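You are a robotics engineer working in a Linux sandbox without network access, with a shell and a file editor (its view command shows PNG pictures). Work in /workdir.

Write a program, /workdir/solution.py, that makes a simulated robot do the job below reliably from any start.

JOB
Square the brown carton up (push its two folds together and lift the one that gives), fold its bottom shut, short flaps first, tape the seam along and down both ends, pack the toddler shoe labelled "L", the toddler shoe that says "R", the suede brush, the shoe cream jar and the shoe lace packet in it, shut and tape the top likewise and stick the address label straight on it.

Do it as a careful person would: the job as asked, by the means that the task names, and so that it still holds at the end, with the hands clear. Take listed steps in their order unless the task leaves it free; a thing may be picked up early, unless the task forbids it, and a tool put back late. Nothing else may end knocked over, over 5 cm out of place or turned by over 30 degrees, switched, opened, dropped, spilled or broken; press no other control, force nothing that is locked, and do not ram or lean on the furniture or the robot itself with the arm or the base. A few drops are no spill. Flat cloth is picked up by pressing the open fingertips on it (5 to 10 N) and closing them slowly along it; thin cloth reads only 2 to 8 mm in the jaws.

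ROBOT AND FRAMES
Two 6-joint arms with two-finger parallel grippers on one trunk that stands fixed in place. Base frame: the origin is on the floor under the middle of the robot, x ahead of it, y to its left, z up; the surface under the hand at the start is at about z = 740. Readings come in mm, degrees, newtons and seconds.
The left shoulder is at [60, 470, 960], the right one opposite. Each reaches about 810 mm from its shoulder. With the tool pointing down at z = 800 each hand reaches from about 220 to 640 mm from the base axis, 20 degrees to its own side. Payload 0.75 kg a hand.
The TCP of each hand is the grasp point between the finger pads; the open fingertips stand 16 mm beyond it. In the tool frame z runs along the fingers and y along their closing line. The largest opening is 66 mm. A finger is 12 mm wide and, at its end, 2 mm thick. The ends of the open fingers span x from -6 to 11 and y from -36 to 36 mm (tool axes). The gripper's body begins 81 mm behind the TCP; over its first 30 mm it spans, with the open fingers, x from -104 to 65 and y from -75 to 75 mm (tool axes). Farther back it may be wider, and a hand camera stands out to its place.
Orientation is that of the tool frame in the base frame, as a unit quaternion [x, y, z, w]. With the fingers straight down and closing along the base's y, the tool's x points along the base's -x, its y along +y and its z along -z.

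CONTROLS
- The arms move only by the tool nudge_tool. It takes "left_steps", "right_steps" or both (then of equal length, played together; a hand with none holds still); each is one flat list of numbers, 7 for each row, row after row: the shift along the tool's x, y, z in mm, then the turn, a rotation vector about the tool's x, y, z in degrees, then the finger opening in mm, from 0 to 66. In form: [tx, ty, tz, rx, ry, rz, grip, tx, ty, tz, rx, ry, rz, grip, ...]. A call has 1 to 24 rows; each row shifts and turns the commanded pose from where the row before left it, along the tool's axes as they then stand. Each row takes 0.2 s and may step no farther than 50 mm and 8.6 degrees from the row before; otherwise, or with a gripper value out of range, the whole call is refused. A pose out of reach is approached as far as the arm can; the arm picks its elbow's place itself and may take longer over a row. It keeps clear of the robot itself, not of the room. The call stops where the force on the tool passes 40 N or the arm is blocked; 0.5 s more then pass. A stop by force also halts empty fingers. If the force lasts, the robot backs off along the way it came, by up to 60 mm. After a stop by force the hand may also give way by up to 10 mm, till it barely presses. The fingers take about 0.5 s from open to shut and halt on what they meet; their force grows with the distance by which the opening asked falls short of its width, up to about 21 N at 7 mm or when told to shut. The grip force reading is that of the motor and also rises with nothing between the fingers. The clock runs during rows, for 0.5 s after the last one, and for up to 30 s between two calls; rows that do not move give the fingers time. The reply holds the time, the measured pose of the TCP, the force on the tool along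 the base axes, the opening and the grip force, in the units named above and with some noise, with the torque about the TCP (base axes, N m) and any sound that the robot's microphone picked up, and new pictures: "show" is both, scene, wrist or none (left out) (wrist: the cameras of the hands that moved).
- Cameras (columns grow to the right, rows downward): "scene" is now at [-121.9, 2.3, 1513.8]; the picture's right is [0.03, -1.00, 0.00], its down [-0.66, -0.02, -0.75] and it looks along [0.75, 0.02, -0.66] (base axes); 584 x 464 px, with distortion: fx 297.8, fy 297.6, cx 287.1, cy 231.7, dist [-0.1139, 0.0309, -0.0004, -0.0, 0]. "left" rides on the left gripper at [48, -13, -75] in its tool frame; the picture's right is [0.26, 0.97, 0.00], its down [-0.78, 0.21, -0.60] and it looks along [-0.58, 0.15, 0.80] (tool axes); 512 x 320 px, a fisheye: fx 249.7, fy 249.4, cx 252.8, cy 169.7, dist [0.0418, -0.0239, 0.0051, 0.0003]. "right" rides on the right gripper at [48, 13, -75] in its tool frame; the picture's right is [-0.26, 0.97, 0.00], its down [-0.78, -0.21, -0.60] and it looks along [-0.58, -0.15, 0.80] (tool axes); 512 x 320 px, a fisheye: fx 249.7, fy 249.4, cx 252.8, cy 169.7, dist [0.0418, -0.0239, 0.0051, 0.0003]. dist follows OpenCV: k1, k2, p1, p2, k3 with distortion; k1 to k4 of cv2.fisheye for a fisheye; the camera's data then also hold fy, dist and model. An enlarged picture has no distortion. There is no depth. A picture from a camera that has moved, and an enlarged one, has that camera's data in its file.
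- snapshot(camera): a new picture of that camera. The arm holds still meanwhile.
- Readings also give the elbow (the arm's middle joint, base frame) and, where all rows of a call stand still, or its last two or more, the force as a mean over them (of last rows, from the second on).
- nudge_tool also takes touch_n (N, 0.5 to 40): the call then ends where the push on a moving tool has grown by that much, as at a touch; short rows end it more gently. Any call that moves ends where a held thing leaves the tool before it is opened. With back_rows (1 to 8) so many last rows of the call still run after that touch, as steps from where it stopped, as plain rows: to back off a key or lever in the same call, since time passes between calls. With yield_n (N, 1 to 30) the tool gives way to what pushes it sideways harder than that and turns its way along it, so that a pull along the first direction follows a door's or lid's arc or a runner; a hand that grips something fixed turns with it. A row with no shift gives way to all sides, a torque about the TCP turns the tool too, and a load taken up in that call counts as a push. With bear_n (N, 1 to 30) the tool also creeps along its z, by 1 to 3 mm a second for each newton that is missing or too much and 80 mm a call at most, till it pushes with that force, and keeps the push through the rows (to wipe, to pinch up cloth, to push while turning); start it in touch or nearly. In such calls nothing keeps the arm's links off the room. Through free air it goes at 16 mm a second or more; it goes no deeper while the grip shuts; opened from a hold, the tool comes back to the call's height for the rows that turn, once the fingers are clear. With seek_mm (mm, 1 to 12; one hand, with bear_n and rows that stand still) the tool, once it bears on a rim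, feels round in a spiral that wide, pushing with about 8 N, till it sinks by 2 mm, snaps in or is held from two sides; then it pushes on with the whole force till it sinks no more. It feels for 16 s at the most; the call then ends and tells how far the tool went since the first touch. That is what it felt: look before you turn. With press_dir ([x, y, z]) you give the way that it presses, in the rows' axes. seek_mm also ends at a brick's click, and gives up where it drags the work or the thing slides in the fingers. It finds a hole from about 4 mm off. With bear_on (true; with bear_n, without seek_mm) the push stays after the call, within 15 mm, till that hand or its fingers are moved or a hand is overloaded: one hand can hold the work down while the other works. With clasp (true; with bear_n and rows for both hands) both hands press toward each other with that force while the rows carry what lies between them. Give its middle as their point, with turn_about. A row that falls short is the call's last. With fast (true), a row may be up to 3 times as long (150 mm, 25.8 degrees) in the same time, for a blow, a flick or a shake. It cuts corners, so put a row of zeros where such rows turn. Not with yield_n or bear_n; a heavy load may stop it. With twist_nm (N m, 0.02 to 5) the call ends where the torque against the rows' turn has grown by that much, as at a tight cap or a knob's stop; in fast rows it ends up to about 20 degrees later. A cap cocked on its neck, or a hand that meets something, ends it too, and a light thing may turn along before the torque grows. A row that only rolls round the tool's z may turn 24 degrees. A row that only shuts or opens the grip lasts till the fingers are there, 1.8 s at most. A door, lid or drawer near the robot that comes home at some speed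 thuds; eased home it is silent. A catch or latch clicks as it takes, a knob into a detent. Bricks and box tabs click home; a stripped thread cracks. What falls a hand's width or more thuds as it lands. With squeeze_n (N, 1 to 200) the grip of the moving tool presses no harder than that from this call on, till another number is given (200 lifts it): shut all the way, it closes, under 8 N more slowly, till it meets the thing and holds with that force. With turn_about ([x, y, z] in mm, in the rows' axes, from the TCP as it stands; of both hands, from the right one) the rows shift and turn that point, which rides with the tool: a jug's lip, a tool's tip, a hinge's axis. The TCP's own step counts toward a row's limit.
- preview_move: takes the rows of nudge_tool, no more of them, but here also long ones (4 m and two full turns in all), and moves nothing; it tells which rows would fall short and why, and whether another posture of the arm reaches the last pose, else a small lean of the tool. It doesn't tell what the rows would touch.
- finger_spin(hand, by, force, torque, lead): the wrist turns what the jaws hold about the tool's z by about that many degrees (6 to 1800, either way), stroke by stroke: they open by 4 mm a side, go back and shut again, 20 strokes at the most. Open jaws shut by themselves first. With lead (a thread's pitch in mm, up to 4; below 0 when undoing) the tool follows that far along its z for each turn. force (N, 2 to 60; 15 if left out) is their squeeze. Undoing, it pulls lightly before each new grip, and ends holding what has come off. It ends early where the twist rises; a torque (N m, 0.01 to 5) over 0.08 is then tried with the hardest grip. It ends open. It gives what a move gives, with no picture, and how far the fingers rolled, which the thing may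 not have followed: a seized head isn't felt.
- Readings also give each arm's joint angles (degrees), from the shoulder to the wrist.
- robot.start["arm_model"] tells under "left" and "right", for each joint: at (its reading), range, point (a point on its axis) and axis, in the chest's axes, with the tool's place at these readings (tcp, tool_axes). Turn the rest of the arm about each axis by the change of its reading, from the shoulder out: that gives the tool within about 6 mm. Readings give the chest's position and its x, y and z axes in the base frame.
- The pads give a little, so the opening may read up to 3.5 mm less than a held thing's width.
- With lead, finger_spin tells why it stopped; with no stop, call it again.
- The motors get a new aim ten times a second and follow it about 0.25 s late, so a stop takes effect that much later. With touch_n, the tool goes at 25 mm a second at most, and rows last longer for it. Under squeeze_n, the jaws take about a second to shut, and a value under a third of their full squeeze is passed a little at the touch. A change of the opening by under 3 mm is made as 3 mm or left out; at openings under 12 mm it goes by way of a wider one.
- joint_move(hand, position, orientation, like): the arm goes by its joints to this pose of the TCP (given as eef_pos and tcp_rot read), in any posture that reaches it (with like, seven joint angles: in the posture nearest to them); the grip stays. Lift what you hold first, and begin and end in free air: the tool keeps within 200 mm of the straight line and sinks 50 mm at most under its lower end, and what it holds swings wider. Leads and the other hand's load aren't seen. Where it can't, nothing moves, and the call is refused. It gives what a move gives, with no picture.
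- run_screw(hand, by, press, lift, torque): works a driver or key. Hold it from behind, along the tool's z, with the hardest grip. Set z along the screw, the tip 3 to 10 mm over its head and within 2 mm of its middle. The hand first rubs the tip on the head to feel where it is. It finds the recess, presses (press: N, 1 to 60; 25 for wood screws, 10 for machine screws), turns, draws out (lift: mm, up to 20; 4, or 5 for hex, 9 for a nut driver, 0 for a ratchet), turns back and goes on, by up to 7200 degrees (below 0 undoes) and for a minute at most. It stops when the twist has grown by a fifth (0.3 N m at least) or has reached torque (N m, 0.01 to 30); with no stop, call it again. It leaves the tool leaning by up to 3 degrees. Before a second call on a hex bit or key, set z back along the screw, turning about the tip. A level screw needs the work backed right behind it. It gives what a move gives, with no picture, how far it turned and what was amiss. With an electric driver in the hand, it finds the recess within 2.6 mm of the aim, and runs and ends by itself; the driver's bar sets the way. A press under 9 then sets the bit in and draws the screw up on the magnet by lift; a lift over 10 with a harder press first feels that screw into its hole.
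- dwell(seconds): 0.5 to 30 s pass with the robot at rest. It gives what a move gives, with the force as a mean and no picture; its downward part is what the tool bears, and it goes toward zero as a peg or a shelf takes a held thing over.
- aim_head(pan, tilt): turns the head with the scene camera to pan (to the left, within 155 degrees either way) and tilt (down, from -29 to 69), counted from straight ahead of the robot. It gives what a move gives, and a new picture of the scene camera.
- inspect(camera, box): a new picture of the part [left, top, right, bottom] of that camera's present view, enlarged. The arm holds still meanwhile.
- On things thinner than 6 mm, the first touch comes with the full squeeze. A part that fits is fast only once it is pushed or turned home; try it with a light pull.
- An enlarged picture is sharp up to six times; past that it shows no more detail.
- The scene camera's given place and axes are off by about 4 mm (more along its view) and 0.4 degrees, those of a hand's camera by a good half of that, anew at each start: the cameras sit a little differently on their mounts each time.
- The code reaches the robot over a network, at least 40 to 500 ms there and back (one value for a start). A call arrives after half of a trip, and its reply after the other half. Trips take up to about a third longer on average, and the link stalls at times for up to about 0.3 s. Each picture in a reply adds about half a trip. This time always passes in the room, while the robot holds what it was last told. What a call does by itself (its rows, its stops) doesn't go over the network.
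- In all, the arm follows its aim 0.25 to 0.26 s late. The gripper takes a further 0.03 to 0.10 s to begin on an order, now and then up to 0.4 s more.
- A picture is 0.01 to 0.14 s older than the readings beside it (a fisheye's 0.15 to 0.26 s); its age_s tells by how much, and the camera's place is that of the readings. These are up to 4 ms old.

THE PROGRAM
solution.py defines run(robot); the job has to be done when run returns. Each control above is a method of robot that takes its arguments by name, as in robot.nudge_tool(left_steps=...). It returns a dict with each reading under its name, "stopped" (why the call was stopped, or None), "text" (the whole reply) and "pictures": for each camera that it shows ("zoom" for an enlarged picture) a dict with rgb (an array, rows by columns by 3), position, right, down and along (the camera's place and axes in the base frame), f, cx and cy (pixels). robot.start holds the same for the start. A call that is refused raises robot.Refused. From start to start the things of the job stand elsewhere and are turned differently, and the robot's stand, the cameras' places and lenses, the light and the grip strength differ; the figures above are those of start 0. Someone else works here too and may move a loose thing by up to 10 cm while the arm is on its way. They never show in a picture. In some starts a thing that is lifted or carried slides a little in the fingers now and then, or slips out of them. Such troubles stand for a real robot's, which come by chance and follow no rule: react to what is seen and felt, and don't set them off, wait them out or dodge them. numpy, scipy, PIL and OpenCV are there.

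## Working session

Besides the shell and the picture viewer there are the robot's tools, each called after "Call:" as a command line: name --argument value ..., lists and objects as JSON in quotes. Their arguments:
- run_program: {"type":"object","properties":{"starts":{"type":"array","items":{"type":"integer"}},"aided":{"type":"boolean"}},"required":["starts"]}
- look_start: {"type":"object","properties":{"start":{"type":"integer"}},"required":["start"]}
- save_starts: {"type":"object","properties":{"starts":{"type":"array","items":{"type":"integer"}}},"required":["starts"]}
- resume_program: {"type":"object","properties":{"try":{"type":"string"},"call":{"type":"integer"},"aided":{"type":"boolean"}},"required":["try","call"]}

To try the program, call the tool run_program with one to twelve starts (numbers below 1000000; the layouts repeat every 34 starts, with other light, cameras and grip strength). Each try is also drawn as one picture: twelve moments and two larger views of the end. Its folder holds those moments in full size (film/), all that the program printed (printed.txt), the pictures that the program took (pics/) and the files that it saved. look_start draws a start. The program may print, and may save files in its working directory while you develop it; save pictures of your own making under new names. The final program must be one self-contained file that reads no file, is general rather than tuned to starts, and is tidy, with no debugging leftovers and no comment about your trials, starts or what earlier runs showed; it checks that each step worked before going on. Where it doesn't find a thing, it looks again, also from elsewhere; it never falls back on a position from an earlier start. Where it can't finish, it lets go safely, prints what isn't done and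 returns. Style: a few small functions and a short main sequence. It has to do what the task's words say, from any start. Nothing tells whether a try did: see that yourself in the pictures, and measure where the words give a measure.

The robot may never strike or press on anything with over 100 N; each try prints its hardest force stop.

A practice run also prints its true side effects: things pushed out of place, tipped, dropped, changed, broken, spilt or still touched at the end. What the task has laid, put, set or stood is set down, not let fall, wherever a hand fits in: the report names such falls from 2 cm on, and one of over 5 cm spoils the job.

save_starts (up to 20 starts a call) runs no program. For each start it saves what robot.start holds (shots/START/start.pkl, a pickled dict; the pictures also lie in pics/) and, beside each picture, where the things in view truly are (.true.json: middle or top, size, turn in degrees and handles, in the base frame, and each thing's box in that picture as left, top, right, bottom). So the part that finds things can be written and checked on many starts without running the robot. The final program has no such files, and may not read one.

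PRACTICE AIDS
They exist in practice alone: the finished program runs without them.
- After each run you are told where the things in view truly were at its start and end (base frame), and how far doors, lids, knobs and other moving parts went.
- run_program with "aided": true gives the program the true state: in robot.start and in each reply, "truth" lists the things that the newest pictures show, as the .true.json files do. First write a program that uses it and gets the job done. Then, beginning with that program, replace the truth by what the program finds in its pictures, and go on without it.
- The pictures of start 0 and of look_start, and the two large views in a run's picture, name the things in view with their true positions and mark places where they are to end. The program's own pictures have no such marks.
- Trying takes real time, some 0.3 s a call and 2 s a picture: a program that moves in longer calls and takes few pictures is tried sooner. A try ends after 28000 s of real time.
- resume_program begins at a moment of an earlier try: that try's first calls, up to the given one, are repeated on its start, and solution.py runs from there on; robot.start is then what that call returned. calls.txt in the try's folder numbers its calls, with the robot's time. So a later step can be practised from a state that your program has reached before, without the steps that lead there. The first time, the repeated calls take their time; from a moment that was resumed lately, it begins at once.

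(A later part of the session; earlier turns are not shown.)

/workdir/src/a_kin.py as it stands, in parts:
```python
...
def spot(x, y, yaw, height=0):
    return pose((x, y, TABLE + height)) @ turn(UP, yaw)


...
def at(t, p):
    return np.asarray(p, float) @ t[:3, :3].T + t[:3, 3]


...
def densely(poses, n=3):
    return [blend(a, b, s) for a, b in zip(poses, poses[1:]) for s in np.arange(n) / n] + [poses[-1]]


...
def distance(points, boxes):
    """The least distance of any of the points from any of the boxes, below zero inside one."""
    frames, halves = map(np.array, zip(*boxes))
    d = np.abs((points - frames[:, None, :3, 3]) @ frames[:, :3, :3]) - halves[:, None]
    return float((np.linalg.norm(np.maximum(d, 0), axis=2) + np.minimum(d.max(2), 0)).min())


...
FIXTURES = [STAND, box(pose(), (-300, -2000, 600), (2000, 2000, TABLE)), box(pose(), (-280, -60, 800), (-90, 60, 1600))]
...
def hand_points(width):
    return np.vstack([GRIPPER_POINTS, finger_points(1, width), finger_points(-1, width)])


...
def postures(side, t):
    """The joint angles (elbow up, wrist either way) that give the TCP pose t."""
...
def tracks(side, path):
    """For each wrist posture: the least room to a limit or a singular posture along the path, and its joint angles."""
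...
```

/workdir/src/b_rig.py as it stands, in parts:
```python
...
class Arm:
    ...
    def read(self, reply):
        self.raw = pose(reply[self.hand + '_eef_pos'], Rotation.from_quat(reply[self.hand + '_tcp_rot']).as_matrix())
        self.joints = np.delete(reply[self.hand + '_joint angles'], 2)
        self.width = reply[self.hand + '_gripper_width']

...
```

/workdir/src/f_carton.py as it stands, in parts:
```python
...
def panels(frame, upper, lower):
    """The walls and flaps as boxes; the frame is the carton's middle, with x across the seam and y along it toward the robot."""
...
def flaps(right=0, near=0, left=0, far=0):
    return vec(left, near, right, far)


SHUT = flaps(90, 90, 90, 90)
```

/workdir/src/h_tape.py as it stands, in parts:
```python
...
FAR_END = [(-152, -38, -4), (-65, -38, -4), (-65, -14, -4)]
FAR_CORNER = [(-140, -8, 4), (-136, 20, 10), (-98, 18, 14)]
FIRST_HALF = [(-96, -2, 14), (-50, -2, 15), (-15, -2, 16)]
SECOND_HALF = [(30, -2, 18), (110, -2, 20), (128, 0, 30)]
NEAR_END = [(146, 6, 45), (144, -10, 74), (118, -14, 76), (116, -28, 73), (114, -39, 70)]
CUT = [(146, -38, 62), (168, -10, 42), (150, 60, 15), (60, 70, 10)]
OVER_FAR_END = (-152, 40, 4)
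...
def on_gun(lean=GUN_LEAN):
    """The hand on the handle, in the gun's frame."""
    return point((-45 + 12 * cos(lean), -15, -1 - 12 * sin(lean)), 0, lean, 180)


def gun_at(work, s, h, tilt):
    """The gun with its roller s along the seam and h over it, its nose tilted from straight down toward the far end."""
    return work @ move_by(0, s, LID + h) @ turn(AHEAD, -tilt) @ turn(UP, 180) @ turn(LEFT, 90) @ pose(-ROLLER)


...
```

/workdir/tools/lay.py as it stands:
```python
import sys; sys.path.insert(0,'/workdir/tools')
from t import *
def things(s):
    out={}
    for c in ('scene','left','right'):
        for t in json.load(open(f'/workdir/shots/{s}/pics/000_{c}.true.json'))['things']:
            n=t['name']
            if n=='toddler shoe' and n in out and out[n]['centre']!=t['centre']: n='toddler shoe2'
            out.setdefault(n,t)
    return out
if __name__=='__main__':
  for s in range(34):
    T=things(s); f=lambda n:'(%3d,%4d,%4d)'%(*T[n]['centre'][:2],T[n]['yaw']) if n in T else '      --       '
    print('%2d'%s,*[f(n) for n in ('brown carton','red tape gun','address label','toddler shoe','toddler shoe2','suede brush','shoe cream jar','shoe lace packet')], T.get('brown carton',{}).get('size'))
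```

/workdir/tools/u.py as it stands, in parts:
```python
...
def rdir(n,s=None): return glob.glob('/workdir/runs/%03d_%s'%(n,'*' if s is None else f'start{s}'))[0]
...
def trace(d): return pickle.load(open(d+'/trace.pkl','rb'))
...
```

```bash
cd /workdir && cat src/c_view.py src/d_cal.py src/e_things.py; cat tools/u.py tools/lg.sh tools/tv.py tools/mk.py
```

```text
# ---------------------------------------------------------------- pictures

class View:
    """A picture with its camera's model."""

    def __init__(self, picture):
        self.rgb = np.ascontiguousarray(picture['rgb'])
        self.f, self.c = vec(picture['f'], picture.get('fy', picture['f'])), vec(picture['cx'], picture['cy'])
        self.fisheye, self.dist = picture.get('model') == 'fisheye', vec(*picture.get('dist', np.zeros(5)))
        self.pose = pose(picture['position'], Rotation.from_matrix(np.c_[picture['right'], picture['down'], picture['along']]).as_matrix())
        self.hidden = np.zeros(self.rgb.shape[:2], np.uint8)

    def hide(self, points):
        """Marks what lies behind the hull of these points as not seen."""
        points = points[at(inv(self.pose), points)[:, 2] > 5]
        if len(points) > 2:
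            cv2.fillConvexPoly(self.hidden, cv2.convexHull(self.project(points).clip(-9999, 9999).astype(np.int32)), 1)

    def sample(self, image, pixels):
        """The image's values at these pixels; NaN where it shows nothing of the scene."""
        u, v = np.moveaxis(pixels, -1, 0)
        seen = map_coordinates(self.hidden, [v, u], order=0, cval=1) == 0
        return np.where(seen, map_coordinates(image, [v, u], order=1), np.nan)

    def project(self, points):
        p, k = at(inv(self.pose), np.atleast_2d(points)), self.dist
        if self.fisheye:
            r = np.hypot(p[:, 0], p[:, 1]) + 1e-9
            a = np.arctan2(r, p[:, 2])
            xy = p[:, :2] * (a * np.polyval([*k[3::-1], 1], np.minimum(a, 1.5) ** 2) / r)[:, None]
        else:
            x, y = (p[:, :2] / np.maximum(p[:, 2:], 1e-3)).T
            r2 = np.minimum(x * x + y * y, 4)
            g = np.polyval([k[4], k[1], k[0], 1], r2)
            xy = np.c_[x * g + 2 * k[2] * x * y + k[3] * (r2 + 2 * x * x), y * g + k[2] * (r2 + 2 * y * y) + 2 * k[3] * x * y]
        return xy * self.f + self.c

    def flat(self, image, frame, xs, ys):
        """An image of this view as it falls on the xy plane of frame: rows follow xs and columns ys."""
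        gx, gy = np.meshgrid(xs, ys, indexing='ij')
        u, v = self.project(at(frame, np.c_[gx.ravel(), gy.ravel(), np.zeros(gx.size)])).astype(np.float32).T
        return cv2.remap(image, u.reshape(gx.shape), v.reshape(gx.shape), cv2.INTER_LINEAR)

    def colour(self, hues, saturation, value):
        """Where the hue (-60 to 300) lies in that range and saturation and value (0 to 1) are at least those."""
        h, s, v = cv2.split(cv2.cvtColor(cv2.GaussianBlur(self.rgb, (0, 0), 0.7).astype(np.float32) / 255, cv2.COLOR_RGB2HSV))
        h = (h + 60) % 360 - 60
        return ((h >= hues[0]) & (h <= hues[1]) & (s >= saturation) & (v >= value)).astype(np.float32)


def likely_places(view, image, shape, window, yaws, step=4):
    """Poses within the window (x from, to, y from, to) where the image fills the shape's outline and not a ring round it, best first."""
    body = np.vstack(shape)
    level = move_by(z=TABLE + (body[:, 2].min() + body[:, 2].max()) / 2)
    eye = at(inv(level), view.pose[:3, 3]) - (np.mean(window[:2]), np.mean(window[2:]), 0)
    far = np.linalg.norm(body[:, :2], axis=1).max()
    ring = max(3, int(far / 7 / step))
    n = int((far + np.ptp(body[:, 2])) / step) + ring
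    xs, ys = (np.arange(low - n * step, high + n * step, step) for low, high in (window[:2], window[2:]))
    plan = view.flat(np.where(view.hidden, 0, image - 0.2).astype(np.float32), level, xs, ys)
    found = []
    for yaw in yaws:
        inside = np.zeros((2 * n + 1, 2 * n + 1), np.float32)
        for part in shape:
            rays = at(inv(level) @ spot(0, 0, yaw), part) - eye
            shadow = eye - rays * eye[2] / rays[:, 2:]
            cv2.fillConvexPoly(inside, cv2.convexHull((16 * (shadow[:, 1::-1] / step + n)).astype(np.int32)), 1, shift=4)
        round_it = cv2.dilate(inside, None, iterations=ring) - inside
        score = cv2.matchTemplate(plan, inside / inside.sum() - round_it / round_it.sum(), cv2.TM_CCORR)
        for _ in range(4):
            i, j = np.unravel_index(score.argmax(), score.shape)
            found.append((float(score[i, j]), spot(xs[i + n], ys[j + n], yaw)))
            cv2.circle(score, (int(j), int(i)), int(far / step), -1, -1)
    places = []
    for score, t in sorted(found, key=lambda f: -f[0]):
        if all(gap(t, other) > 0.7 * far for _, other in places):
            places.append((score, t))
    return places


def find_edges(view, image, points, outer, reach, least):
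    """Searches from the points toward the outer points and back, within reach mm, for where the image falls off most.

    Gives the pixels found, the directions across the edge, and which of the points have an edge."""
    pixels = view.project(points)
    across = view.project(outer[0]) - pixels
    along = view.project(outer[1]) - pixels
    normal = along[:, ::-1] * (1, -1) / np.linalg.norm(along, axis=1, keepdims=True)
    normal *= np.sign((normal * across).sum(1, keepdims=True))
    reach = np.maximum(reach * view.f[0] / np.linalg.norm(points - view.pose[:3, 3], axis=1), 1.5)[:, None]
    s = np.arange(-reach.max() - 2, reach.max() + 2.1, 0.5)
    profile = view.sample(image, pixels[:, None] + s[:, None] * normal[:, None])
    s, fall = s[2:-2], np.nan_to_num(profile[:, :-4] - profile[:, 4:])
    peak = (fall * np.clip(1 - 0.5 * (s / reach) ** 2, 0, None) * (abs(s) <= reach)).argmax(1)
    best = fall[np.arange(len(peak)), peak]
    weight = np.clip(fall - 0.6 * best[:, None], 0, None) * (abs(s - s[peak][:, None]) < 2.2) + 1e-9
    return pixels + normal * ((weight * s).sum(1) / weight.sum(1))[:, None], normal, best > least


def misfit(view, points, edges):
    pixels, normal, found = edges
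    return ((view.project(points) - pixels) * normal).sum(1)[found]


def improve(residual, z, noise, rounds=3):
    """Robust least squares from z on, for parameters that are scaled to be about 0 +- 1 beforehand."""
    for _ in range(rounds):
        r = residual(z)
        slope = np.array([(residual(z + 0.01 * d) - r) / 0.01 for d in np.eye(len(z))]).reshape(len(z), -1)
        weighted = slope / (noise ** 2 + 2 * r ** 2)
        z = z - np.linalg.solve(weighted @ slope.T + np.eye(len(z)), weighted @ r + z)
    return z


# ---------------------------------------------------------------- the flat carton, and what it tells of arms and cameras

CARD = (22, 48), 0.22, 0.3


def lens(side):
    """The hand camera in the tool frame."""
    return move_by(48, -13 * side, -75) @ turn(UP, 90 - 15 * side) @ turn(AHEAD, -36.7)


def hide_fingers(view, side, width):
    tool = view.pose @ inv(lens(side))
    for s in (1, -1):
        view.hide(at(tool, np.vstack([np.linspace((x * 9, s * (width / 2 + y * 5 - 3), 19), (x * 24, s * (width / 2 + y * 45 - 3), -75), 12)
                                      for x in (-1, 1) for y in (0, 1)])))


def flat_edges():
    """Points on the upper flaps' edges of the flat carton, the way out at each, and which of them belong to its outline."""
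    rows = []
    for s in (1, -1):
        rows += [(s * 136.9, y, s, 0, 1) for y in np.linspace(-280, -60, 12)]
        rows += [(s * x, y, 0, out, outline) for x in np.linspace(60, 120, 5)
                 for y, out, outline in ((-287.1, -1, 1), (117.5, 1, 1), (-52.8, 1, 0), (-47.2, -1, 0))]
    rows += [(129.5, y, 1, 0, 2) for y in np.linspace(-40, 110, 8)] + [(-129.5, y, -1, 0, 2) for y in np.linspace(-40, 110, 8)]
    x, y, dx, dy, outline = np.transpose(rows)
    return np.c_[x, y, np.interp(y, (-50, 120), (13.7, 7.7))], np.c_[dx, dy, 0 * x], outline


def match_flat(view, flat, reach):
    points, out, outline = flat_edges()
    outer = at(flat, points + out), at(flat, points + np.cross(UP, out))
    clear = at(flat, points)[:, 0] > (215 if view.fisheye else 255)
    if reach > 6:
        pixels, normal, found = find_edges(view, cv2.GaussianBlur(view.colour(*CARD), (0, 0), 1), at(flat, points), outer, reach, 0.4)
        return pixels, normal, found & clear & (outline > 0)
    pixels, normal, found = find_edges(view, cv2.GaussianBlur(view.rgb[..., 0] / 255, (0, 0), 0.6), at(flat, points), outer, reach, 0.07)
    return pixels, normal, found & clear & (outline < 2)


def calibrate(rig, flat, shots):
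    """Fits the joints' zeros, the cameras' mounts and the flat carton's pose to pictures of it: (arm or None, joints, view)."""
    spread = np.r_[np.tile(np.r_[[0.5] * 3, [2.5] * 3, [1.5] * 6, [0.2] * 3], 2), 3, 3, 4, [0.3] * 3, 30, 30, 5]
    given = [view.pose for _, _, view in shots]
    mount = lambda x: pose(x[:3], from_rotvec(x[3:]))
    home, points = vec(10, 0, 105, 0, 75, 0), flat_edges()[0]

    def apply(z):
        x = z * spread
        for arm, y in zip(rig.arms.values(), (x[:15], x[15:30])):
            arm.zero, arm.mount = y[:6], mount(y[9:])
            arm.shift = y[6:9] + (arm_frames(arm.side, home)[-1] - arm_frames(arm.side, home + y[:6])[-1])[:3, 3]
        rig.head_mount = mount(x[30:36])
        for (arm, joints, view), t in zip(shots, given):
            view.pose = arm.error(joints) @ t @ arm.mount if arm else t @ rig.head_mount
        return flat @ move_by(*x[36:38]) @ turn(UP, x[38])

    def residual(z):
        placed = at(apply(z), points)
        return np.concatenate([misfit(view, placed, e) for (_, _, view), e in zip(shots, edges)])

    z = np.zeros(len(spread))
    for reach in (45, 25, 12, 5, 3, 2):
        edges = [match_flat(view, apply(z), reach) for _, _, view in shots]
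        z = improve(residual, z, reach / 3)
    rig.debug = z * spread, residual(z), edges
    return apply(z)


def looking(side, target, far, az, el, roll):
    """A hand pose from which its camera sees the target, that far off, above the fingers."""
    hand = point((0, 0, 0), bearing(target - shoulder(side)) + az * side, el, roll * side)
    return shifted(hand, target - at(hand @ lens(side), (0, -0.2 * far, far)))


def find_flat(rig):
    outline = [prism(oblong(272, 405, 0, -85), 12)]
    score, flat = likely_places(rig.overview, rig.overview.colour(*CARD), outline, (220, 620, -120, 330), range(-27, 37, 3), 5)[0]
    expect(score > 0.4, 'the flat carton is not to be seen')
    return flat


def survey_flat(rig, flat):
    """Looks at the flat carton with all three cameras, from wrist postures that differ widely."""
    shots = [(None, None, rig.zoom(at(flat, (0, -85, 10)), 240))]
    for hand, side in SIDE.items():
        for az, el, roll in ((0, 88, 0), (-30, 70, 70), (10, 52, 140), (30, 70, -70), (-10, 52, -140)):
            poses = (looking(side, at(flat, (0, y * side - 85, 12)), 240, az, el - lower, roll) for y in (40, 90, 140) for lower in (0, 12, 24))
            for t in list(filter(lambda t: room(side, [t]) > 8 and t[2, 3] > 855, poses))[:1]:
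                rig.go(hand, [t])
                shots.append((rig.arms[hand], rig.arms[hand].joints, rig.snap(hand)))
        rig.park(hand)
    return calibrate(rig, flat, shots)


# ---------------------------------------------------------------- finding the loose things

def prism(outline, *heights):
    return np.array([(x, y, z) for x, y in outline for z in heights], float)


def circle(x, y, r):
    return [(x + r * cos(a), y + r * sin(a)) for a in range(0, 360, 15)]


def oblong(length, width, x=0, y=0):
    return list(product((x - length / 2, x + length / 2), (y - width / 2, y + width / 2)))


SOLE = [(x, s * y) for x, y in ((-65, 4), (-60, 14), (-50, 20), (-35, 22), (25, 28), (45, 24), (58, 14), (65, 4)) for s in (1, -1)]
UPPER_OF_SHOE = [(x, s * y, z) for x, y, z in ((-62, 4, 43), (-55, 12, 43), (-35, 17, 41), (10, 12, 43), (38, 12, 32), (60, 6, 20)) for s in (1, -1)]
SHAPES = {'shoe': [np.vstack([prism(SOLE, 1, 12), UPPER_OF_SHOE])],
          'brush': [np.vstack([prism(oblong(94, 33), 14, 27), prism(oblong(86, 26), 4)])],
          'jar': [prism(circle(0, 0, 26), 1, 38)],
          'packet': [prism(oblong(75, 40), 0, 22)],
          'gun': [prism(circle(37, 9, 55), 5, 52), prism(oblong(125, 19, -89.5, -17), 12, 45)],
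          'label': [prism(oblong(114, 76), 75)]}


def stands_out(view, near):
    """How much each pixel differs from the grey table round that place: 0 for the table or a shadow, 1 for a thing."""
    rgb = cv2.GaussianBlur(view.rgb, (0, 0), 0.6).astype(np.float32) + 8
    round_it = view.project(np.c_[near[:2] + shell((-130, -130, 0), (130, 130, 0), 12)[:, :2], np.full(1058, TABLE)])
    samples = np.array([view.sample(rgb[..., c], round_it) for c in range(3)]).T
    samples = samples[np.isfinite(samples[:, 0])]
    if len(samples) < 20:
        return np.zeros(rgb.shape[:2], np.float32)
    vivid = np.ptp(samples, axis=1) / samples.max(1) + samples.max(1) / 400
    ratio = rgb / np.median(samples[vivid <= np.percentile(vivid, 40)], axis=0).astype(np.float32)
    return np.tanh(1.6 * np.ptp(ratio, axis=2) + 0.7 * np.clip(ratio.mean(2) - 1.5, 0, None))


def silhouette(view, points):
    """Points along the outline that this convex body shows, with the way out and the way along at each."""
    eye, middle = view.pose[:3, 3], points.mean(0)
    rays = at(inv(pose(eye, Rotation.align_vectors([middle - eye], [UP])[0].as_matrix())), points)
    hull = points[cv2.convexHull((1000 * rays[:, :2] / rays[:, 2:]).astype(np.float32), returnPoints=False)[:, 0]]
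    rows = [(a + (b - a) * s, (b - a) / size(b - a)) for a, b in zip(hull, np.roll(hull, -1, 0))
            for n in [1 + int(size(b - a) / 7)] for s in (np.arange(n) + 0.5) / n]
    on, along = np.array(rows).transpose(1, 0, 2)
    return on, (on + 0.05 * (on - middle), on + along)


def fit_shape(view, image, shape, guess, reaches=(12, 7, 4, 3), least=0.18):
    """The pose near the guess at which the shape's outline lies on the image's edges, and the share of it that does."""
    placed = lambda z: guess @ move_by(*z[:2] * 25) @ turn(UP, z[2] * 15)
    z = np.zeros(3)
    for reach in reaches:
        outlines = [silhouette(view, at(placed(z), part)) for part in shape]
        edges = [find_edges(view, image, on, outer, reach, least) for on, outer in outlines]
        own = [at(inv(placed(z)), on) for on, _ in outlines]
        residual = lambda z: np.concatenate([misfit(view, at(placed(z), p), e) for p, e in zip(own, edges)])
        scale = view.f[0] / gap(view.pose, guess)
        z = improve(residual, z, scale * reach / 2.5, rounds=2)
    seen = sum(np.isfinite(view.sample(image, view.project(on))).sum() for on, _ in outlines)
    return placed(z), (np.abs(residual(z)) < 2.5 * scale).sum() / max(seen, 0.6 * sum(map(len, own)))


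def likeness(view, kind, near):
    """How much each pixel looks like a part of that kind of thing, and an image whose edges are its outline."""
    if kind == 'label':
        white, scale = cv2.GaussianBlur(view.rgb.min(2).astype(np.float32) / 255, (0, 0), 0.6), view.f[0] / size(near - view.pose[:3, 3])
        plain = cv2.morphologyEx(white, cv2.MORPH_CLOSE, np.ones((1 + 2 * int(4 * scale),) * 2))
        return np.tanh((plain - cv2.GaussianBlur(plain, (0, 0), 14 * scale)) / 0.03) * np.clip(2 * plain, 0, 1), 5 * plain
    apart = stands_out(view, near)
    red, teal = view.colour((-30, 17), 0.25, 0.1), view.colour((120, 220), 0.2, 0.1)
    if kind == 'gun':
        return np.maximum(view.colour((-30, 45), 0.25, 0.2), 0.6 * apart), apart + view.rgb[..., 0] / 255
    return {'jar': teal, 'packet': red}.get(kind, apart * (1 - red) * (1 - teal)), apart


def heel_dark(view, shoe):
    """How much darker a shoe is over its opening than at the like place toward its toe."""
    grey = view.rgb.mean(2)
    shade = lambda s: np.nanmean(np.r_[128, view.sample(grey, view.project(at(shoe, shell((s * -42, -5, 39), (s * -16, 5, 40), 4))))])
    return (shade(-1) - shade(1)) / (shade(-1) + shade(1))


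def find(view, kind, window):
    """The poses of things of that kind in the window, the surest first."""
    like, edges = likeness(view, kind, vec(np.mean(window[:2]), np.mean(window[2:]), TABLE))
    yaws = {'jar': [0], 'gun': range(-48, 49, 6), 'label': range(-60, 61, 6)}.get(kind, range(0, 360 if kind == 'shoe' else 180, 12))
    found = []
    for fill, guess in likely_places(view, like, SHAPES[kind], window, yaws)[:5]:
        guesses = [guess, guess @ turn(UP, 180)] if kind == 'shoe' else [guess]
        fits = [fit_shape(view, edges, SHAPES[kind], g) for g in guesses]
        place, share = max(fits, key=lambda f: heel_dark(view, f[0]))
        sure = fill * share * (np.clip(2 * heel_dark(view, place), 0, 1) if kind == 'shoe' else 1)
        LOG.append((kind, fill, share, sure, place))
        if sure > SURE[kind]:
            found.append((sure, place))
    return [place for _, place in sorted(found, key=lambda f: -f[0])]


def find_placard(view):
    """The foot of the leaflet that stands at the back of the table."""
    foot = [prism([(0, -215), (0, 215), (130, 250), (130, -250)], 0)]
    return likely_places(view, stands_out(view, vec(600, 0, TABLE)), foot, (560, 860, -200, 260), range(-20, 21, 2), 5)[0][1]
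LOG = []
SURE = dict.fromkeys(SHAPES, 0.1)
"""helpers for the src/ generation"""
import sys,json,pickle,glob,os,time
from PIL import Image
exec(compile(''.join(open(p).read() for p in sorted(glob.glob('/workdir/src/*.py'))),'src','exec'))
np.set_printoptions(precision=1,suppress=True,linewidth=200)
def load(path):
    path=path.replace('.png','').replace('.json','')
    d=json.load(open(path+'.json')); d['rgb']=np.array(Image.open(path+'.png').convert('RGB'))
    return View(d)
def save(a,n='a'): Image.fromarray(a).save(f'/workdir/v/{n}.png')
def rdir(n,s=None): return glob.glob('/workdir/runs/%03d_%s'%(n,'*' if s is None else f'start{s}'))[0]
def rdirs(n): return sorted(glob.glob('/workdir/runs/%03d_*'%n),key=lambda d:int(d.split('start')[1]))
def trace(d): return pickle.load(open(d+'/trace.pkl','rb'))
def shots(d):
    """(trace entry, camera, View) for each picture of a run"""
    fs=[f for f in sorted(glob.glob(d+'/pics/*.png'),key=lambda f:int(os.path.basename(f).split('_')[0])) if '/000_' not in f]
    es=[(t,c) for t in trace(d) for c in t['pics']]
    return [(t,c,f) for (t,c),f in zip(es,fs[len(fs)-len(es):])]
def tile(I,c,scale=1):
    I=[cv2.resize(i,None,fx=scale,fy=scale,interpolation=cv2.INTER_AREA) for i in I]
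    h=max(i.shape[0] for i in I); w=max(i.shape[1] for i in I)
    I=[np.pad(i,((0,h-i.shape[0]),(0,w-i.shape[1]),(0,0))) for i in I]; I+=[I[0]*0]*(-len(I)%c)
    return np.vstack([np.hstack(I[i:i+c]) for i in range(0,len(I),c)])
def text(im,s,k=.6): return cv2.putText(np.ascontiguousarray(im),str(s),(4,int(26*k)),0,k,(0,255,0),2 if k>.5 else 1)
def things(s):
    out={}
    for c in ('scene','left','right'):
        for t in json.load(open(f'/workdir/shots/{s}/pics/000_{c}.true.json'))['things']:
            n=t['name']
            if n=='toddler shoe' and n in out and out[n]['centre']!=t['centre']: n='toddler shoe2'
            out.setdefault(n,t)
    return out
#!/bin/bash
# lg.sh run [from-pattern]: the logs of a run
for d in $(ls -d /workdir/runs/$(printf %03d $1)_start* | sort -V); do echo "-- $(basename $d)"; if [ -n "$2" ]; then sed -n "/$2/,\$p" $d/log.txt; else cat $d/log.txt; fi | sed -e 's/ inside\[[^]]*\] y[-0-9]* tNone//' -e 's/[A-Z][bt]=-\?[01] //g' -e 's/Kw=[0-9]* //' -e 's/ (the readings are.*measured one.//' -e 's/ (the readings are.*//' -e 's/ real .*//' | cut -c1-${W:-230}; done
"""tv.py run start from to: calls with each moved hand's offset from its aim (calibrated-free), joint deviation and the truth"""
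exec(open('/workdir/tools/u.py').read())
d=rdir(int(sys.argv[1]),sys.argv[2]); T=trace(d); a,b=map(int,sys.argv[3:5]); last=None
def fl(tr):
    o=[]
    for t in tr:
        if 'carton' in t['name'] and 'inside' not in t['name']:
            n=t['name'][13:].replace(' flap','').replace('back','K').replace('front','F').replace('left','L').replace('right','R').replace(' bottom','b').replace(' top','t').replace(' wall','w')
            if 'now' not in t: o.append('%s y%.0f t%s'%([int(x) for x in t['centre']],t['yaw'],t['tilt']))
            elif abs(t['now'])>=1 and n not in('Kw','Rw'): o.append('%s=%.0f'%(n,t['now']))
    return ' '.join(sorted(o))
for e in T:
    if a<=e['n']<=b:
        s='%d %s %s'%(e['n'],e['name'][:5],'/'.join(x for x in e['at'] if x not in('move','dev_main') and not x.startswith('st_'))[-22:]); r=e['r']
        for h,side in SIDE.items():
            if h+'_eef_pos' in r and (last is None or e['n']==a or size(e['q'][h]-last['q'][h])>1e-6 or r['stopped']):
                q=np.delete(r[h+'_joint angles'],2); off=(arm_frames(side,q)[-1]-arm_frames(side,e['q'][h])[-1])[:3,3]
                s+=' |%s %s off %s F %s q3 %d q5 %d'%(h[0],e['aim'][h][:3,3].astype(int),off.round().astype(int),np.round(r[h+'_contact_force']).astype(int),q[2],q[4])
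        print(s.replace('[ ','[').replace('  ',' ').replace('  ',' '),fl(r.get('truth',[])) if e['pics'] else '',r.get('heard') or '',(r.get('stopped') or '')[:90])
    last=e
"""mk.py exp.py [run[_start] mark]: build solution.py from src/ + dev/hook.py + experiment; mk.py final: src/ alone"""
import sys,pickle,glob,os
src=''.join(open(p).read() for p in sorted(glob.glob('/workdir/src/*.py')))
if sys.argv[1]!='final':
    st=None; name=None
    if len(sys.argv)>2:
        r=sys.argv[2].split('_'); d=glob.glob('/workdir/runs/%03d_%s'%(int(r[0]),'start'+r[1] if len(r)>1 else '*'))[0]
        name=sys.argv[3]; st=pickle.load(open(d+'/states.pkl','rb'))[name]; print(os.path.basename(d),'call',st[0])
    src+=open('/workdir/dev/hook.py').read()+'\n'+''.join(open('/workdir/dev/'+p).read() for p in sys.argv[1].split(','))+'\nFROM = %r\nSTATE = %r\n'%(name,st)
compile(src,'s','exec')
open('/workdir/solution.py','w').write(src)
```

```bash
cd /workdir; python3 tools/tv.py 71 6 134 139; python3 tools/tv.py 71 17 40 48
```

```text
134 inspe _work/zoom_carton/zoom Fb=90 Kb=90 Lb=90 Lw=88 Rb=90 [320, -84, 876] y-32 t90  
135 dwell as_main/_run_code/mark   
136 aim_h taping/true_things Fb=90 Ft=1 Kb=90 Lb=90 Lw=88 Rb=90 [320, -84, 876] y-32 t90  
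137 inspe aping/true_things/zoom Fb=90 Ft=1 Kb=90 Lb=90 Lw=88 Rb=90 [320, -84, 876] y-32 t90  
138 joint ping/take_gun/go/swing |r [379 -393 864] off [1 0 0] F [2 -2 1] q3 147 q5 -5   
139 nudge taping/take_gun |r [379 -393 814] off [-3 5 44] F [2 -1 1] q3 148 q5 -5   
40 nudge lift_fold |l [457 299 758] off [-2 1 -2] F [-2 1 3] q3 109 q5 34 |r [508 -103 769] off [-1 1 -1] F [-3 -3 3] q3 58 q5 60   
41 nudge lift_fold/settle   
42 nudge lift_fold/settle   
43 nudge lift_fold |l [457 277 762] off [7 -3 4] F [0 -1 3] q3 106 q5 34 |r [492 -69 814] off [2 0 0] F [12 11 -4] q3 64 q5 55   
44 nudge lift_fold |l [457 297 785] off [2 -1 2] F [5 -1 -3] q3 113 q5 44 |r [476 64 930] off [-1 1 -2] F [-12 -15 -2] q3 43 q5 53   
45 nudge lift_fold |r [474 56 897] off [-2 0 -1] F [-3 -2 3] q3 46 q5 52   
46 nudge lift_fold |l [449 368 905] off [-1 0 -1] F [-1 -1 -6] q3 113 q5 60   
47 inspe _flat/zoom_carton/zoom Lw=2 [485, 195, 742] y-84 t0  
48 joint true_up/swing |r [472 55 896] off [-1 -1 -2] F [-7 -9 -3] q3 46 q5 53   
```

```bash
cd /workdir && cat > /tmp/a.py <<'E'
exec(open('/workdir/tools/u.py').read())
T=trace(rdir(71,6))
for e in T:
    if e['n'] in (138,139):
        print(e['n'], e['r']['text'][:900]); print(e['q']['right'], e['r']['right_joint angles']); print(e['aim']['right'])
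E
python3 /tmp/a.py; python3 tools/lay.py 2>/dev/null | cut -c1-200 | head -40
```

```text
138 time_s: 249.8
left_eef_pos: [324.6, -4.2, 924.9]
left_tcp_rot: [-0.452, 0.703, -0.307, -0.455]
left_contact_force: [-3.7, 4.3, 13.0]
left_wrist_torque: [0.09, 0.13, -0.02]
left_gripper_width: 0.0
left_gripper_force: 22.9
left_joint angles: [42.2, 32.7, 0.0, 93.3, -99.5, -61.7, -120.9]
left_elbow: [217.0, 327.1, 1179.9]
right_eef_pos: [381.3, -405.5, 867.2]
right_tcp_rot: [0.951, 0.062, 0.297, -0.065]
right_contact_force: [1.8, -1.7, 1.0]
right_wrist_torque: [0.13, 0.17, 0.12]
right_gripper_width: 0.0
right_gripper_force: 25.7
right_joint angles: [8.8, -6.4, 0.0, 147.9, -127.0, -5.3, -50.3]
right_elbow: [86.1, -466.0, 1265.0]
chest position: [-0.1, 0.0, 959.9]
chest axes: [[1.0, 0.0, 0.0002], [0.0, 1.0, -0.0001], [-0.0002, 0.0001, 1.0]]
head pan, tilt: [0.1, 52.0]
[   8.6   -6.5  148.1 -126.    -5.5  -51.6] [8.8, -6.4, 0.0, 147.9, -127.0, -5.3, -50.3]
[[   0.8    0.3    0.6  379.6]
 [   0.2   -1.     0.2 -393.8]
 [   0.6    0.    -0.8  864. ]
 [   0.     0.     0.     1. ]]
139 time_s: 250.7
left_eef_pos: [324.5, -4.3, 924.9]
left_tcp_rot: [-0.452, 0.703, -0.307, -0.455]
left_contact_force: [-3.4, 4.8, 13.0]
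left_wrist_torque: [0.11, 0.12, -0.02]
left_gripper_width: 0.0
left_gripper_force: 22.7
left_joint angles: [42.2, 32.7, 0.0, 93.3, -99.5, -61.7, -120.9]
left_elbow: [217.0, 327.1, 1179.9]
right_eef_pos: [381.3, -405.9, 862.7]
right_tcp_rot: [0.951, 0.066, 0.296, -0.066]
right_contact_force: [2.0, -0.8, 0.9]
right_wrist_torque: [0.13, 0.14, 0.13]
right_gripper_width: 49.9
right_gripper_force: 0.0
right_joint angles: [8.4, -5.4, 0.0, 148.0, -116.3, -5.2, -61.7]
right_elbow: [90.9, -464.9, 1264.0]
right hand out of reach, approached as far as the arm can: row 1 (row 1: the arm can't take that pose from this posture; short by 19.0 mm and 1.0 degrees)
right joints allow a turn about the tool's z of: [250.0, -120.0]
chest position: [-0.1, 0.0, 959.9]
chest axes: 
[   8.6    5.5  150.1  -13.9  -12.2 -164.2] [8.4, -5.4, 0.0, 148.0, -116.3, -5.2, -61.7]
[[   0.8    0.3    0.6  379.6]
 [   0.2   -1.     0.2 -393.8]
 [   0.6    0.    -0.8  814. ]
 [   0.     0.     0.     1. ]]
 0       --              --              --        (495, 393,  10) (397, 305,  -2) (623, 498, 156) (760, 372,  80) (566, 298, -78) None
 1 (491,  50, -90)       --        (561,-500, -90) (421, 335,   0) (442, 242,-177) (556, 344,   0) (688, 317,-165) (557, 415,  34) [240.0, 101.0, 4.0]
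 2 (345,  90, -76)       --        (431,-477, -77) (372, 405, -15) (340, 291, -21) (561, 193, 132) (507, 426, 123) (598, 303,  82) [240.0, 101.0, 4.0]
 3 (425,  62, -85)       --        (584,-511,-126) (529, 390, -32) (398, 285,  -4) (543, 228, 167) (646, 190,  45) (730, 298, -54) [240.0, 101.0, 4.0]
 4 (379,  73, -84)       --        (438,-505, -74) (437, 442,  31) (357, 272,  12) (537, 288, -42) (568, 185, 160) (672, 327, 176) [240.0, 101.0, 4.0]
 5       --        (455,-198,   5) (511,-350, -90) (371, 485,   0) (508, 403,  88) (619, 366,-153) (494, 570,  88) (649, 442,-176) None
 6 (395,  34,-105)       --        (557,-560,-104) (336, 232,  -6) (511, 263,   8) (564,  72,  70) (409, 382,-106) (690, 264, 150) [240.0, 101.0, 4.0]
 7 (441, 200, -90) (455,-198,   5) (511,-350, -90) (371, 485,   0) (330, 391, -23) (506, 379,-109) (595, 498,-172) (680, 501,-179) [240.0, 101.0, 4.0]
 8 (491, 150, -90) (505,-248,   5) (561,-400, -90) (421, 435,   0) (421, 345,   0) (459, 537,-103) (709, 463,  49) (643, 372, 168) [240.0, 101.0, 4.0]
 9       --        (505,-248,   5) (561,-400, -90) (421, 435,   0) (421, 345,   0) (604, 336,  19) (395, 525, -80) (614, 521, -98) None
10 (441,   0, -90)       --        (511,-550, -90) (371, 285,   0) (371, 195,   0) (623, 100,  63) (675, 202, -39) (554, 365, -57) [240.0, 101.0, 4.0]
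11 (491, 150, -90)       --        (561,-400, -90) (421, 435,   0) (628, 525,  92) (641, 346, -95) (717, 429,-109) (546, 458, 126) [240.0, 101.0, 4.0]
12 (441, 100, -90) (455,-298,   5) (511,-450, -90) (371, 385,   0) (669, 396, -71) (504, 267, -34) (558, 453, -73) (606, 263, -88) [240.0, 101.0, 4.0]
13 (441, 150, -90)       --        (511,-400, -90) (371, 435,   0) (371, 345,   0) (600, 522, -69) (493, 466, 170) (631, 392,  68) [240.0, 101.0, 4.0]
14       --        (455,-298,   5) (511,-450, -90) (371, 385,   0) (524, 276,  19) (663, 342, -45) (418, 470,-177) (545, 447,-123) None
15 (421,  76, -75)       --        (551,-480, -88) (454, 350,  -2) (429, 449,  -6) (308, 328,-126) (618, 338, -11) (612, 243,-119) [240.0, 101.0, 4.0]
16 (389,  16, -92)       --        (558,-518,-120) (383, 346, -19) (383, 211, 157) (559, 191,-104) (645, 308,-124) (527, 397,  84) [240.0, 101.0, 4.0]
17 (487, 167, -83) (587,-212,  -2) (565,-377, -82) (471, 487, -13) (789, 499,-165) (712, 225,-114) (647, 489,  27) (510, 348,  -4) [240.0, 101.0, 4.0]
18       --              --        (444,-560, -98) (316, 316,  21) (344, 214,  -2) (655, 150, 149) (483, 209,-144) (584, 358,  87) None
19       --              --        (414,-578, -99) (366, 306,  -3) (350, 192, -10) (627, 211, -73) (625, 339,  15) (547, 274, -93) None
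20 (476, 123, -86)       --        (386,-451, -82) (401, 458,   1) (411, 307, -12) (598, 312,  35) (542, 537, -61) (706, 307, 142) [240.0, 101.0, 4.0]
21 (334,  26, -93)       --        (435,-533,-111) (320, 361, -11) (432, 228, -20) (583, 221,  65) (586, 415,  91) (494, 435, -28) [240.0, 101.0, 4.0]
22 (406,  71, -89)       --        (602,-538, -60) (349, 369,  -9) (366, 276,   0) (504, 261,-102) (492, 434, 140) (605, 307, 111) [240.0, 101.0, 4.0]
23 (441, 100, -90) (455,-298,   5) (511,-450, -90) (371, 385,   0) (371, 295,   0) (659, 282,-126) (436, 478, -21) (559, 353, 167) [240.0, 101.0, 4.0]
24       --              --        (567,-492, -66) (394, 437,   9) (393, 271,  -8) (624, 122,  85) (644, 299,  54) (512, 348, -65) None
25 (422,  32, -79)       --        (427,-526, -96) (366, 342,   8) (395, 237,-166) (477, 441,  47) (713, 240, 134) (612, 304,  35) [240.0, 101.0, 4.0]
26 (372, 187, -74)       --        (547,-385, -77) (338, 497,  13) (432, 395,  12) (608, 415,-145) (506, 504,  15) (624, 562, -92) [240.0, 101.0, 4.0]
27 (290, 147, -79) (418,-230,  12) (556,-433, -81) (334, 442,   8) (390, 352,  10) (433, 541, -50) (569, 262,  17) (618, 419, 128) [240.0, 101.0, 4.0]
28       --        (474,-173,  -8) (524,-363,-122) (440, 502, -11) (339, 399,   8) (439, 605, 167) (321, 572, -20) (555, 435,  75) None
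29       --        (456,-154,  -1) (394,-378,-116) (348, 482, -11) (586, 264,  94) (485, 428, 140) (406, 583, 140) (600, 451, 154) None
30 (441, 100, -90)       --        (511,-450, -90) (371, 385,   0) (319, 288, -24) (505, 342,  87) (602, 464,-139) (679, 367, 139) [240.0, 101.0, 4.0]
31 (349, 162, -75)       --        (613,-485, -57) (356, 356,   7) (528, 272,   4) (695, 306,  32) (345, 466,-153) (527, 447,  57) [240.0, 101.0, 4.0]
32 (412, 116, -66)       --        (496,-479, -86) (350, 399,  28) (371, 295,   0) (608, 399, -96) (527, 351, -49) (486, 472,  38) [240.0, 101.0, 4.0]
33       --        (455,-298,   5) (511,-450, -90) (371, 385,   0) (371, 295,   0) (554, 350, -65) (624, 152, 173) (670, 313, 178) None
```

```bash
cd /workdir && cat > /tmp/a.py <<'E'
exec(open('/workdir/tools/u.py').read())
class R: blocks={}
for W in (spot(375,5,62,137),spot(375,5,62,52),spot(365,50,66,137),spot(385,-20,58,52)):
  print(W[:3,3])
  for lean in (45,55,62,68,74,80):
    o=[]
    for keys in ([OVER_FAR_END]+FAR_END+FAR_CORNER+FIRST_HALF,SECOND_HALF+NEAR_END+CUT):
        P=densely([gun_at(W,*k) for k in keys]); H=[p@on_gun(lean) for p in P]
        r,tr=max(tracks(-1,H),key=lambda x:x[0]) if tracks(-1,H) else (-99,np.zeros((1,6)))
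        hp=at(on_gun(lean),hand_points(22))
        o.append('room %d q3 %d..%d q5 %d..%d stand %d carton %d'%(r,tr[:,2].min(),tr[:,2].max(),tr[:,4].min(),tr[:,4].max(),distance(np.vstack([at(p,hp) for p in P]),FIXTURES),distance(np.vstack([at(p,hp) for p in P]),panels(W,SHUT,flaps()))))
    print('  ',lean,' | '.join(o))
print('q5 at grasp, lean 55/62/68/74')
for y in (-150,-230,-300,-350,-400,-450):
    print(y,[ '/'.join('%d'%abs(postures(-1,spot(x,y,yaw,29)@on_gun(l))[0][4]) for l in (55,62,68,74)) for x in (410,450,500,580) for yaw in (-8,16)])
E
python3 /tmp/a.py
```

```text
[375.   5. 877.]
   45 room 4 q3 39..74 q5 47..69 stand 304 carton 132 | room 5 q3 40..73 q5 49..85 stand -9 carton 153
   55 room 22 q3 57..85 q5 30..52 stand 291 carton 133 | room 23 q3 60..85 q5 33..74 stand -15 carton 154
   62 room 14 q3 66..91 q5 19..42 stand 282 carton 123 | room 17 q3 70..92 q5 22..68 stand -12 carton 143
   68 room 4 q3 73..96 q5 9..36 stand 275 carton 113 | room 8 q3 77..97 q5 13..62 stand -10 carton 133
   74 room -3 q3 78..101 q5 1..34 stand 269 carton 104 | room 2 q3 83..101 q5 7..57 stand 2 carton 124
   80 room 5 q3 82..104 q5 -36..-10 stand 260 carton 94 | room 0 q3 88..105 q5 4..54 stand 17 carton 114
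[375.   5. 792.]
   45 room 26 q3 64..88 q5 31..51 stand 227 carton 132 | room 8 q3 44..88 q5 35..84 stand -9 carton 153
   55 room 10 q3 75..97 q5 15..38 stand 215 carton 133 | room 15 q3 62..97 q5 20..74 stand -15 carton 154
   62 room -1 q3 81..103 q5 3..33 stand 208 carton 123 | room 7 q3 72..103 q5 12..68 stand -12 carton 143
   68 room 0 q3 86..106 q5 -33..-5 stand 202 carton 113 | room 4 q3 78..107 q5 9..64 stand -10 carton 133
   74 room 10 q3 90..110 q5 -35..-15 stand 194 carton 104 | room 0 q3 84..110 q5 4..61 stand 2 carton 124
   80 room 20 q3 93..112 q5 -40..-25 stand 188 carton 94 | room 7 q3 89..113 q5 -59..-12 stand 0 carton 114
[365.  50. 877.]
   45 room -99 q3 0..0 q5 0..0 stand 303 carton 132 | room -11 q3 23..63 q5 52..84 stand -5 carton 153
   55 room 6 q3 41..76 q5 33..57 stand 289 carton 133 | room 17 q3 52..76 q5 34..72 stand -16 carton 154
   62 room 16 q3 53..83 q5 21..46 stand 280 carton 123 | room 18 q3 63..84 q5 23..64 stand -16 carton 143
   68 room 6 q3 61..88 q5 11..38 stand 273 carton 113 | room 8 q3 71..89 q5 13..59 stand -18 carton 133
   74 room -1 q3 67..92 q5 3..34 stand 266 carton 104 | room 0 q3 77..93 q5 5..54 stand -6 carton 124
   80 room 4 q3 72..96 q5 9..34 stand 259 carton 94 | room 0 q3 83..97 q5 5..50 stand 9 carton 114
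[385. -20. 792.]
   45 room 25 q3 71..92 q5 30..48 stand 230 carton 132 | room 7 q3 42..91 q5 36..86 stand 0 carton 153
   55 room 9 q3 81..101 q5 14..35 stand 218 carton 133 | room 15 q3 61..100 q5 22..76 stand -1 carton 154
   62 room -1 q3 87..106 q5 3..31 stand 210 carton 123 | room 9 q3 71..105 q5 14..70 stand -2 carton 143
   68 room 1 q3 92..110 q5 -32..-6 stand 204 carton 113 | room 6 q3 78..110 q5 11..66 stand 2 carton 133
   74 room 11 q3 95..113 q5 -35..-16 stand 196 carton 104 | room 2 q3 84..113 q5 7..63 stand 2 carton 124
   80 room 20 q3 98..116 q5 -41..-25 stand 190 carton 94 | room 8 q3 89..116 q5 13..61 stand 0 carton 114
q5 at grasp, lean 55/62/68/74
-150 ['37/34/34/36', '20/17/20/26', '35/34/35/38', '17/17/21/28', '35/35/37/41', '15/18/24/32', '36/39/43/49', '15/23/32/42']
-230 ['30/26/25/27', '18/11/11/18', '28/26/26/29', '15/9/13/21', '27/26/28/32', '10/9/17/25', '27/29/34/40', '7/16/25/35']
-300 ['27/20/18/20', '21/9/5/12', '24/19/19/22', '16/5/7/16', '21/19/21/26', '10/3/12/21', '20/22/27/34', '0/11/21/31']
-350 ['25/17/13/15', '23/10/0/10', '22/15/14/18', '17/5/4/14', '18/14/16/22', '11/1/10/19', '15/17/23/31', '3/10/20/29']
-400 ['25/15/9/11', '24/12/4/9', '21/12/9/15', '19/8/5/13', '16/10/12/20', '14/6/10/19', '11/13/20/29', '8/12/20/29']
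-450 ['26/13/5/8', '25/14/8/11', '21/9/5/12', '21/11/9/15', '15/6/9/18', '16/10/13/20', '7/10/18/28', '12/14/21/30']
```

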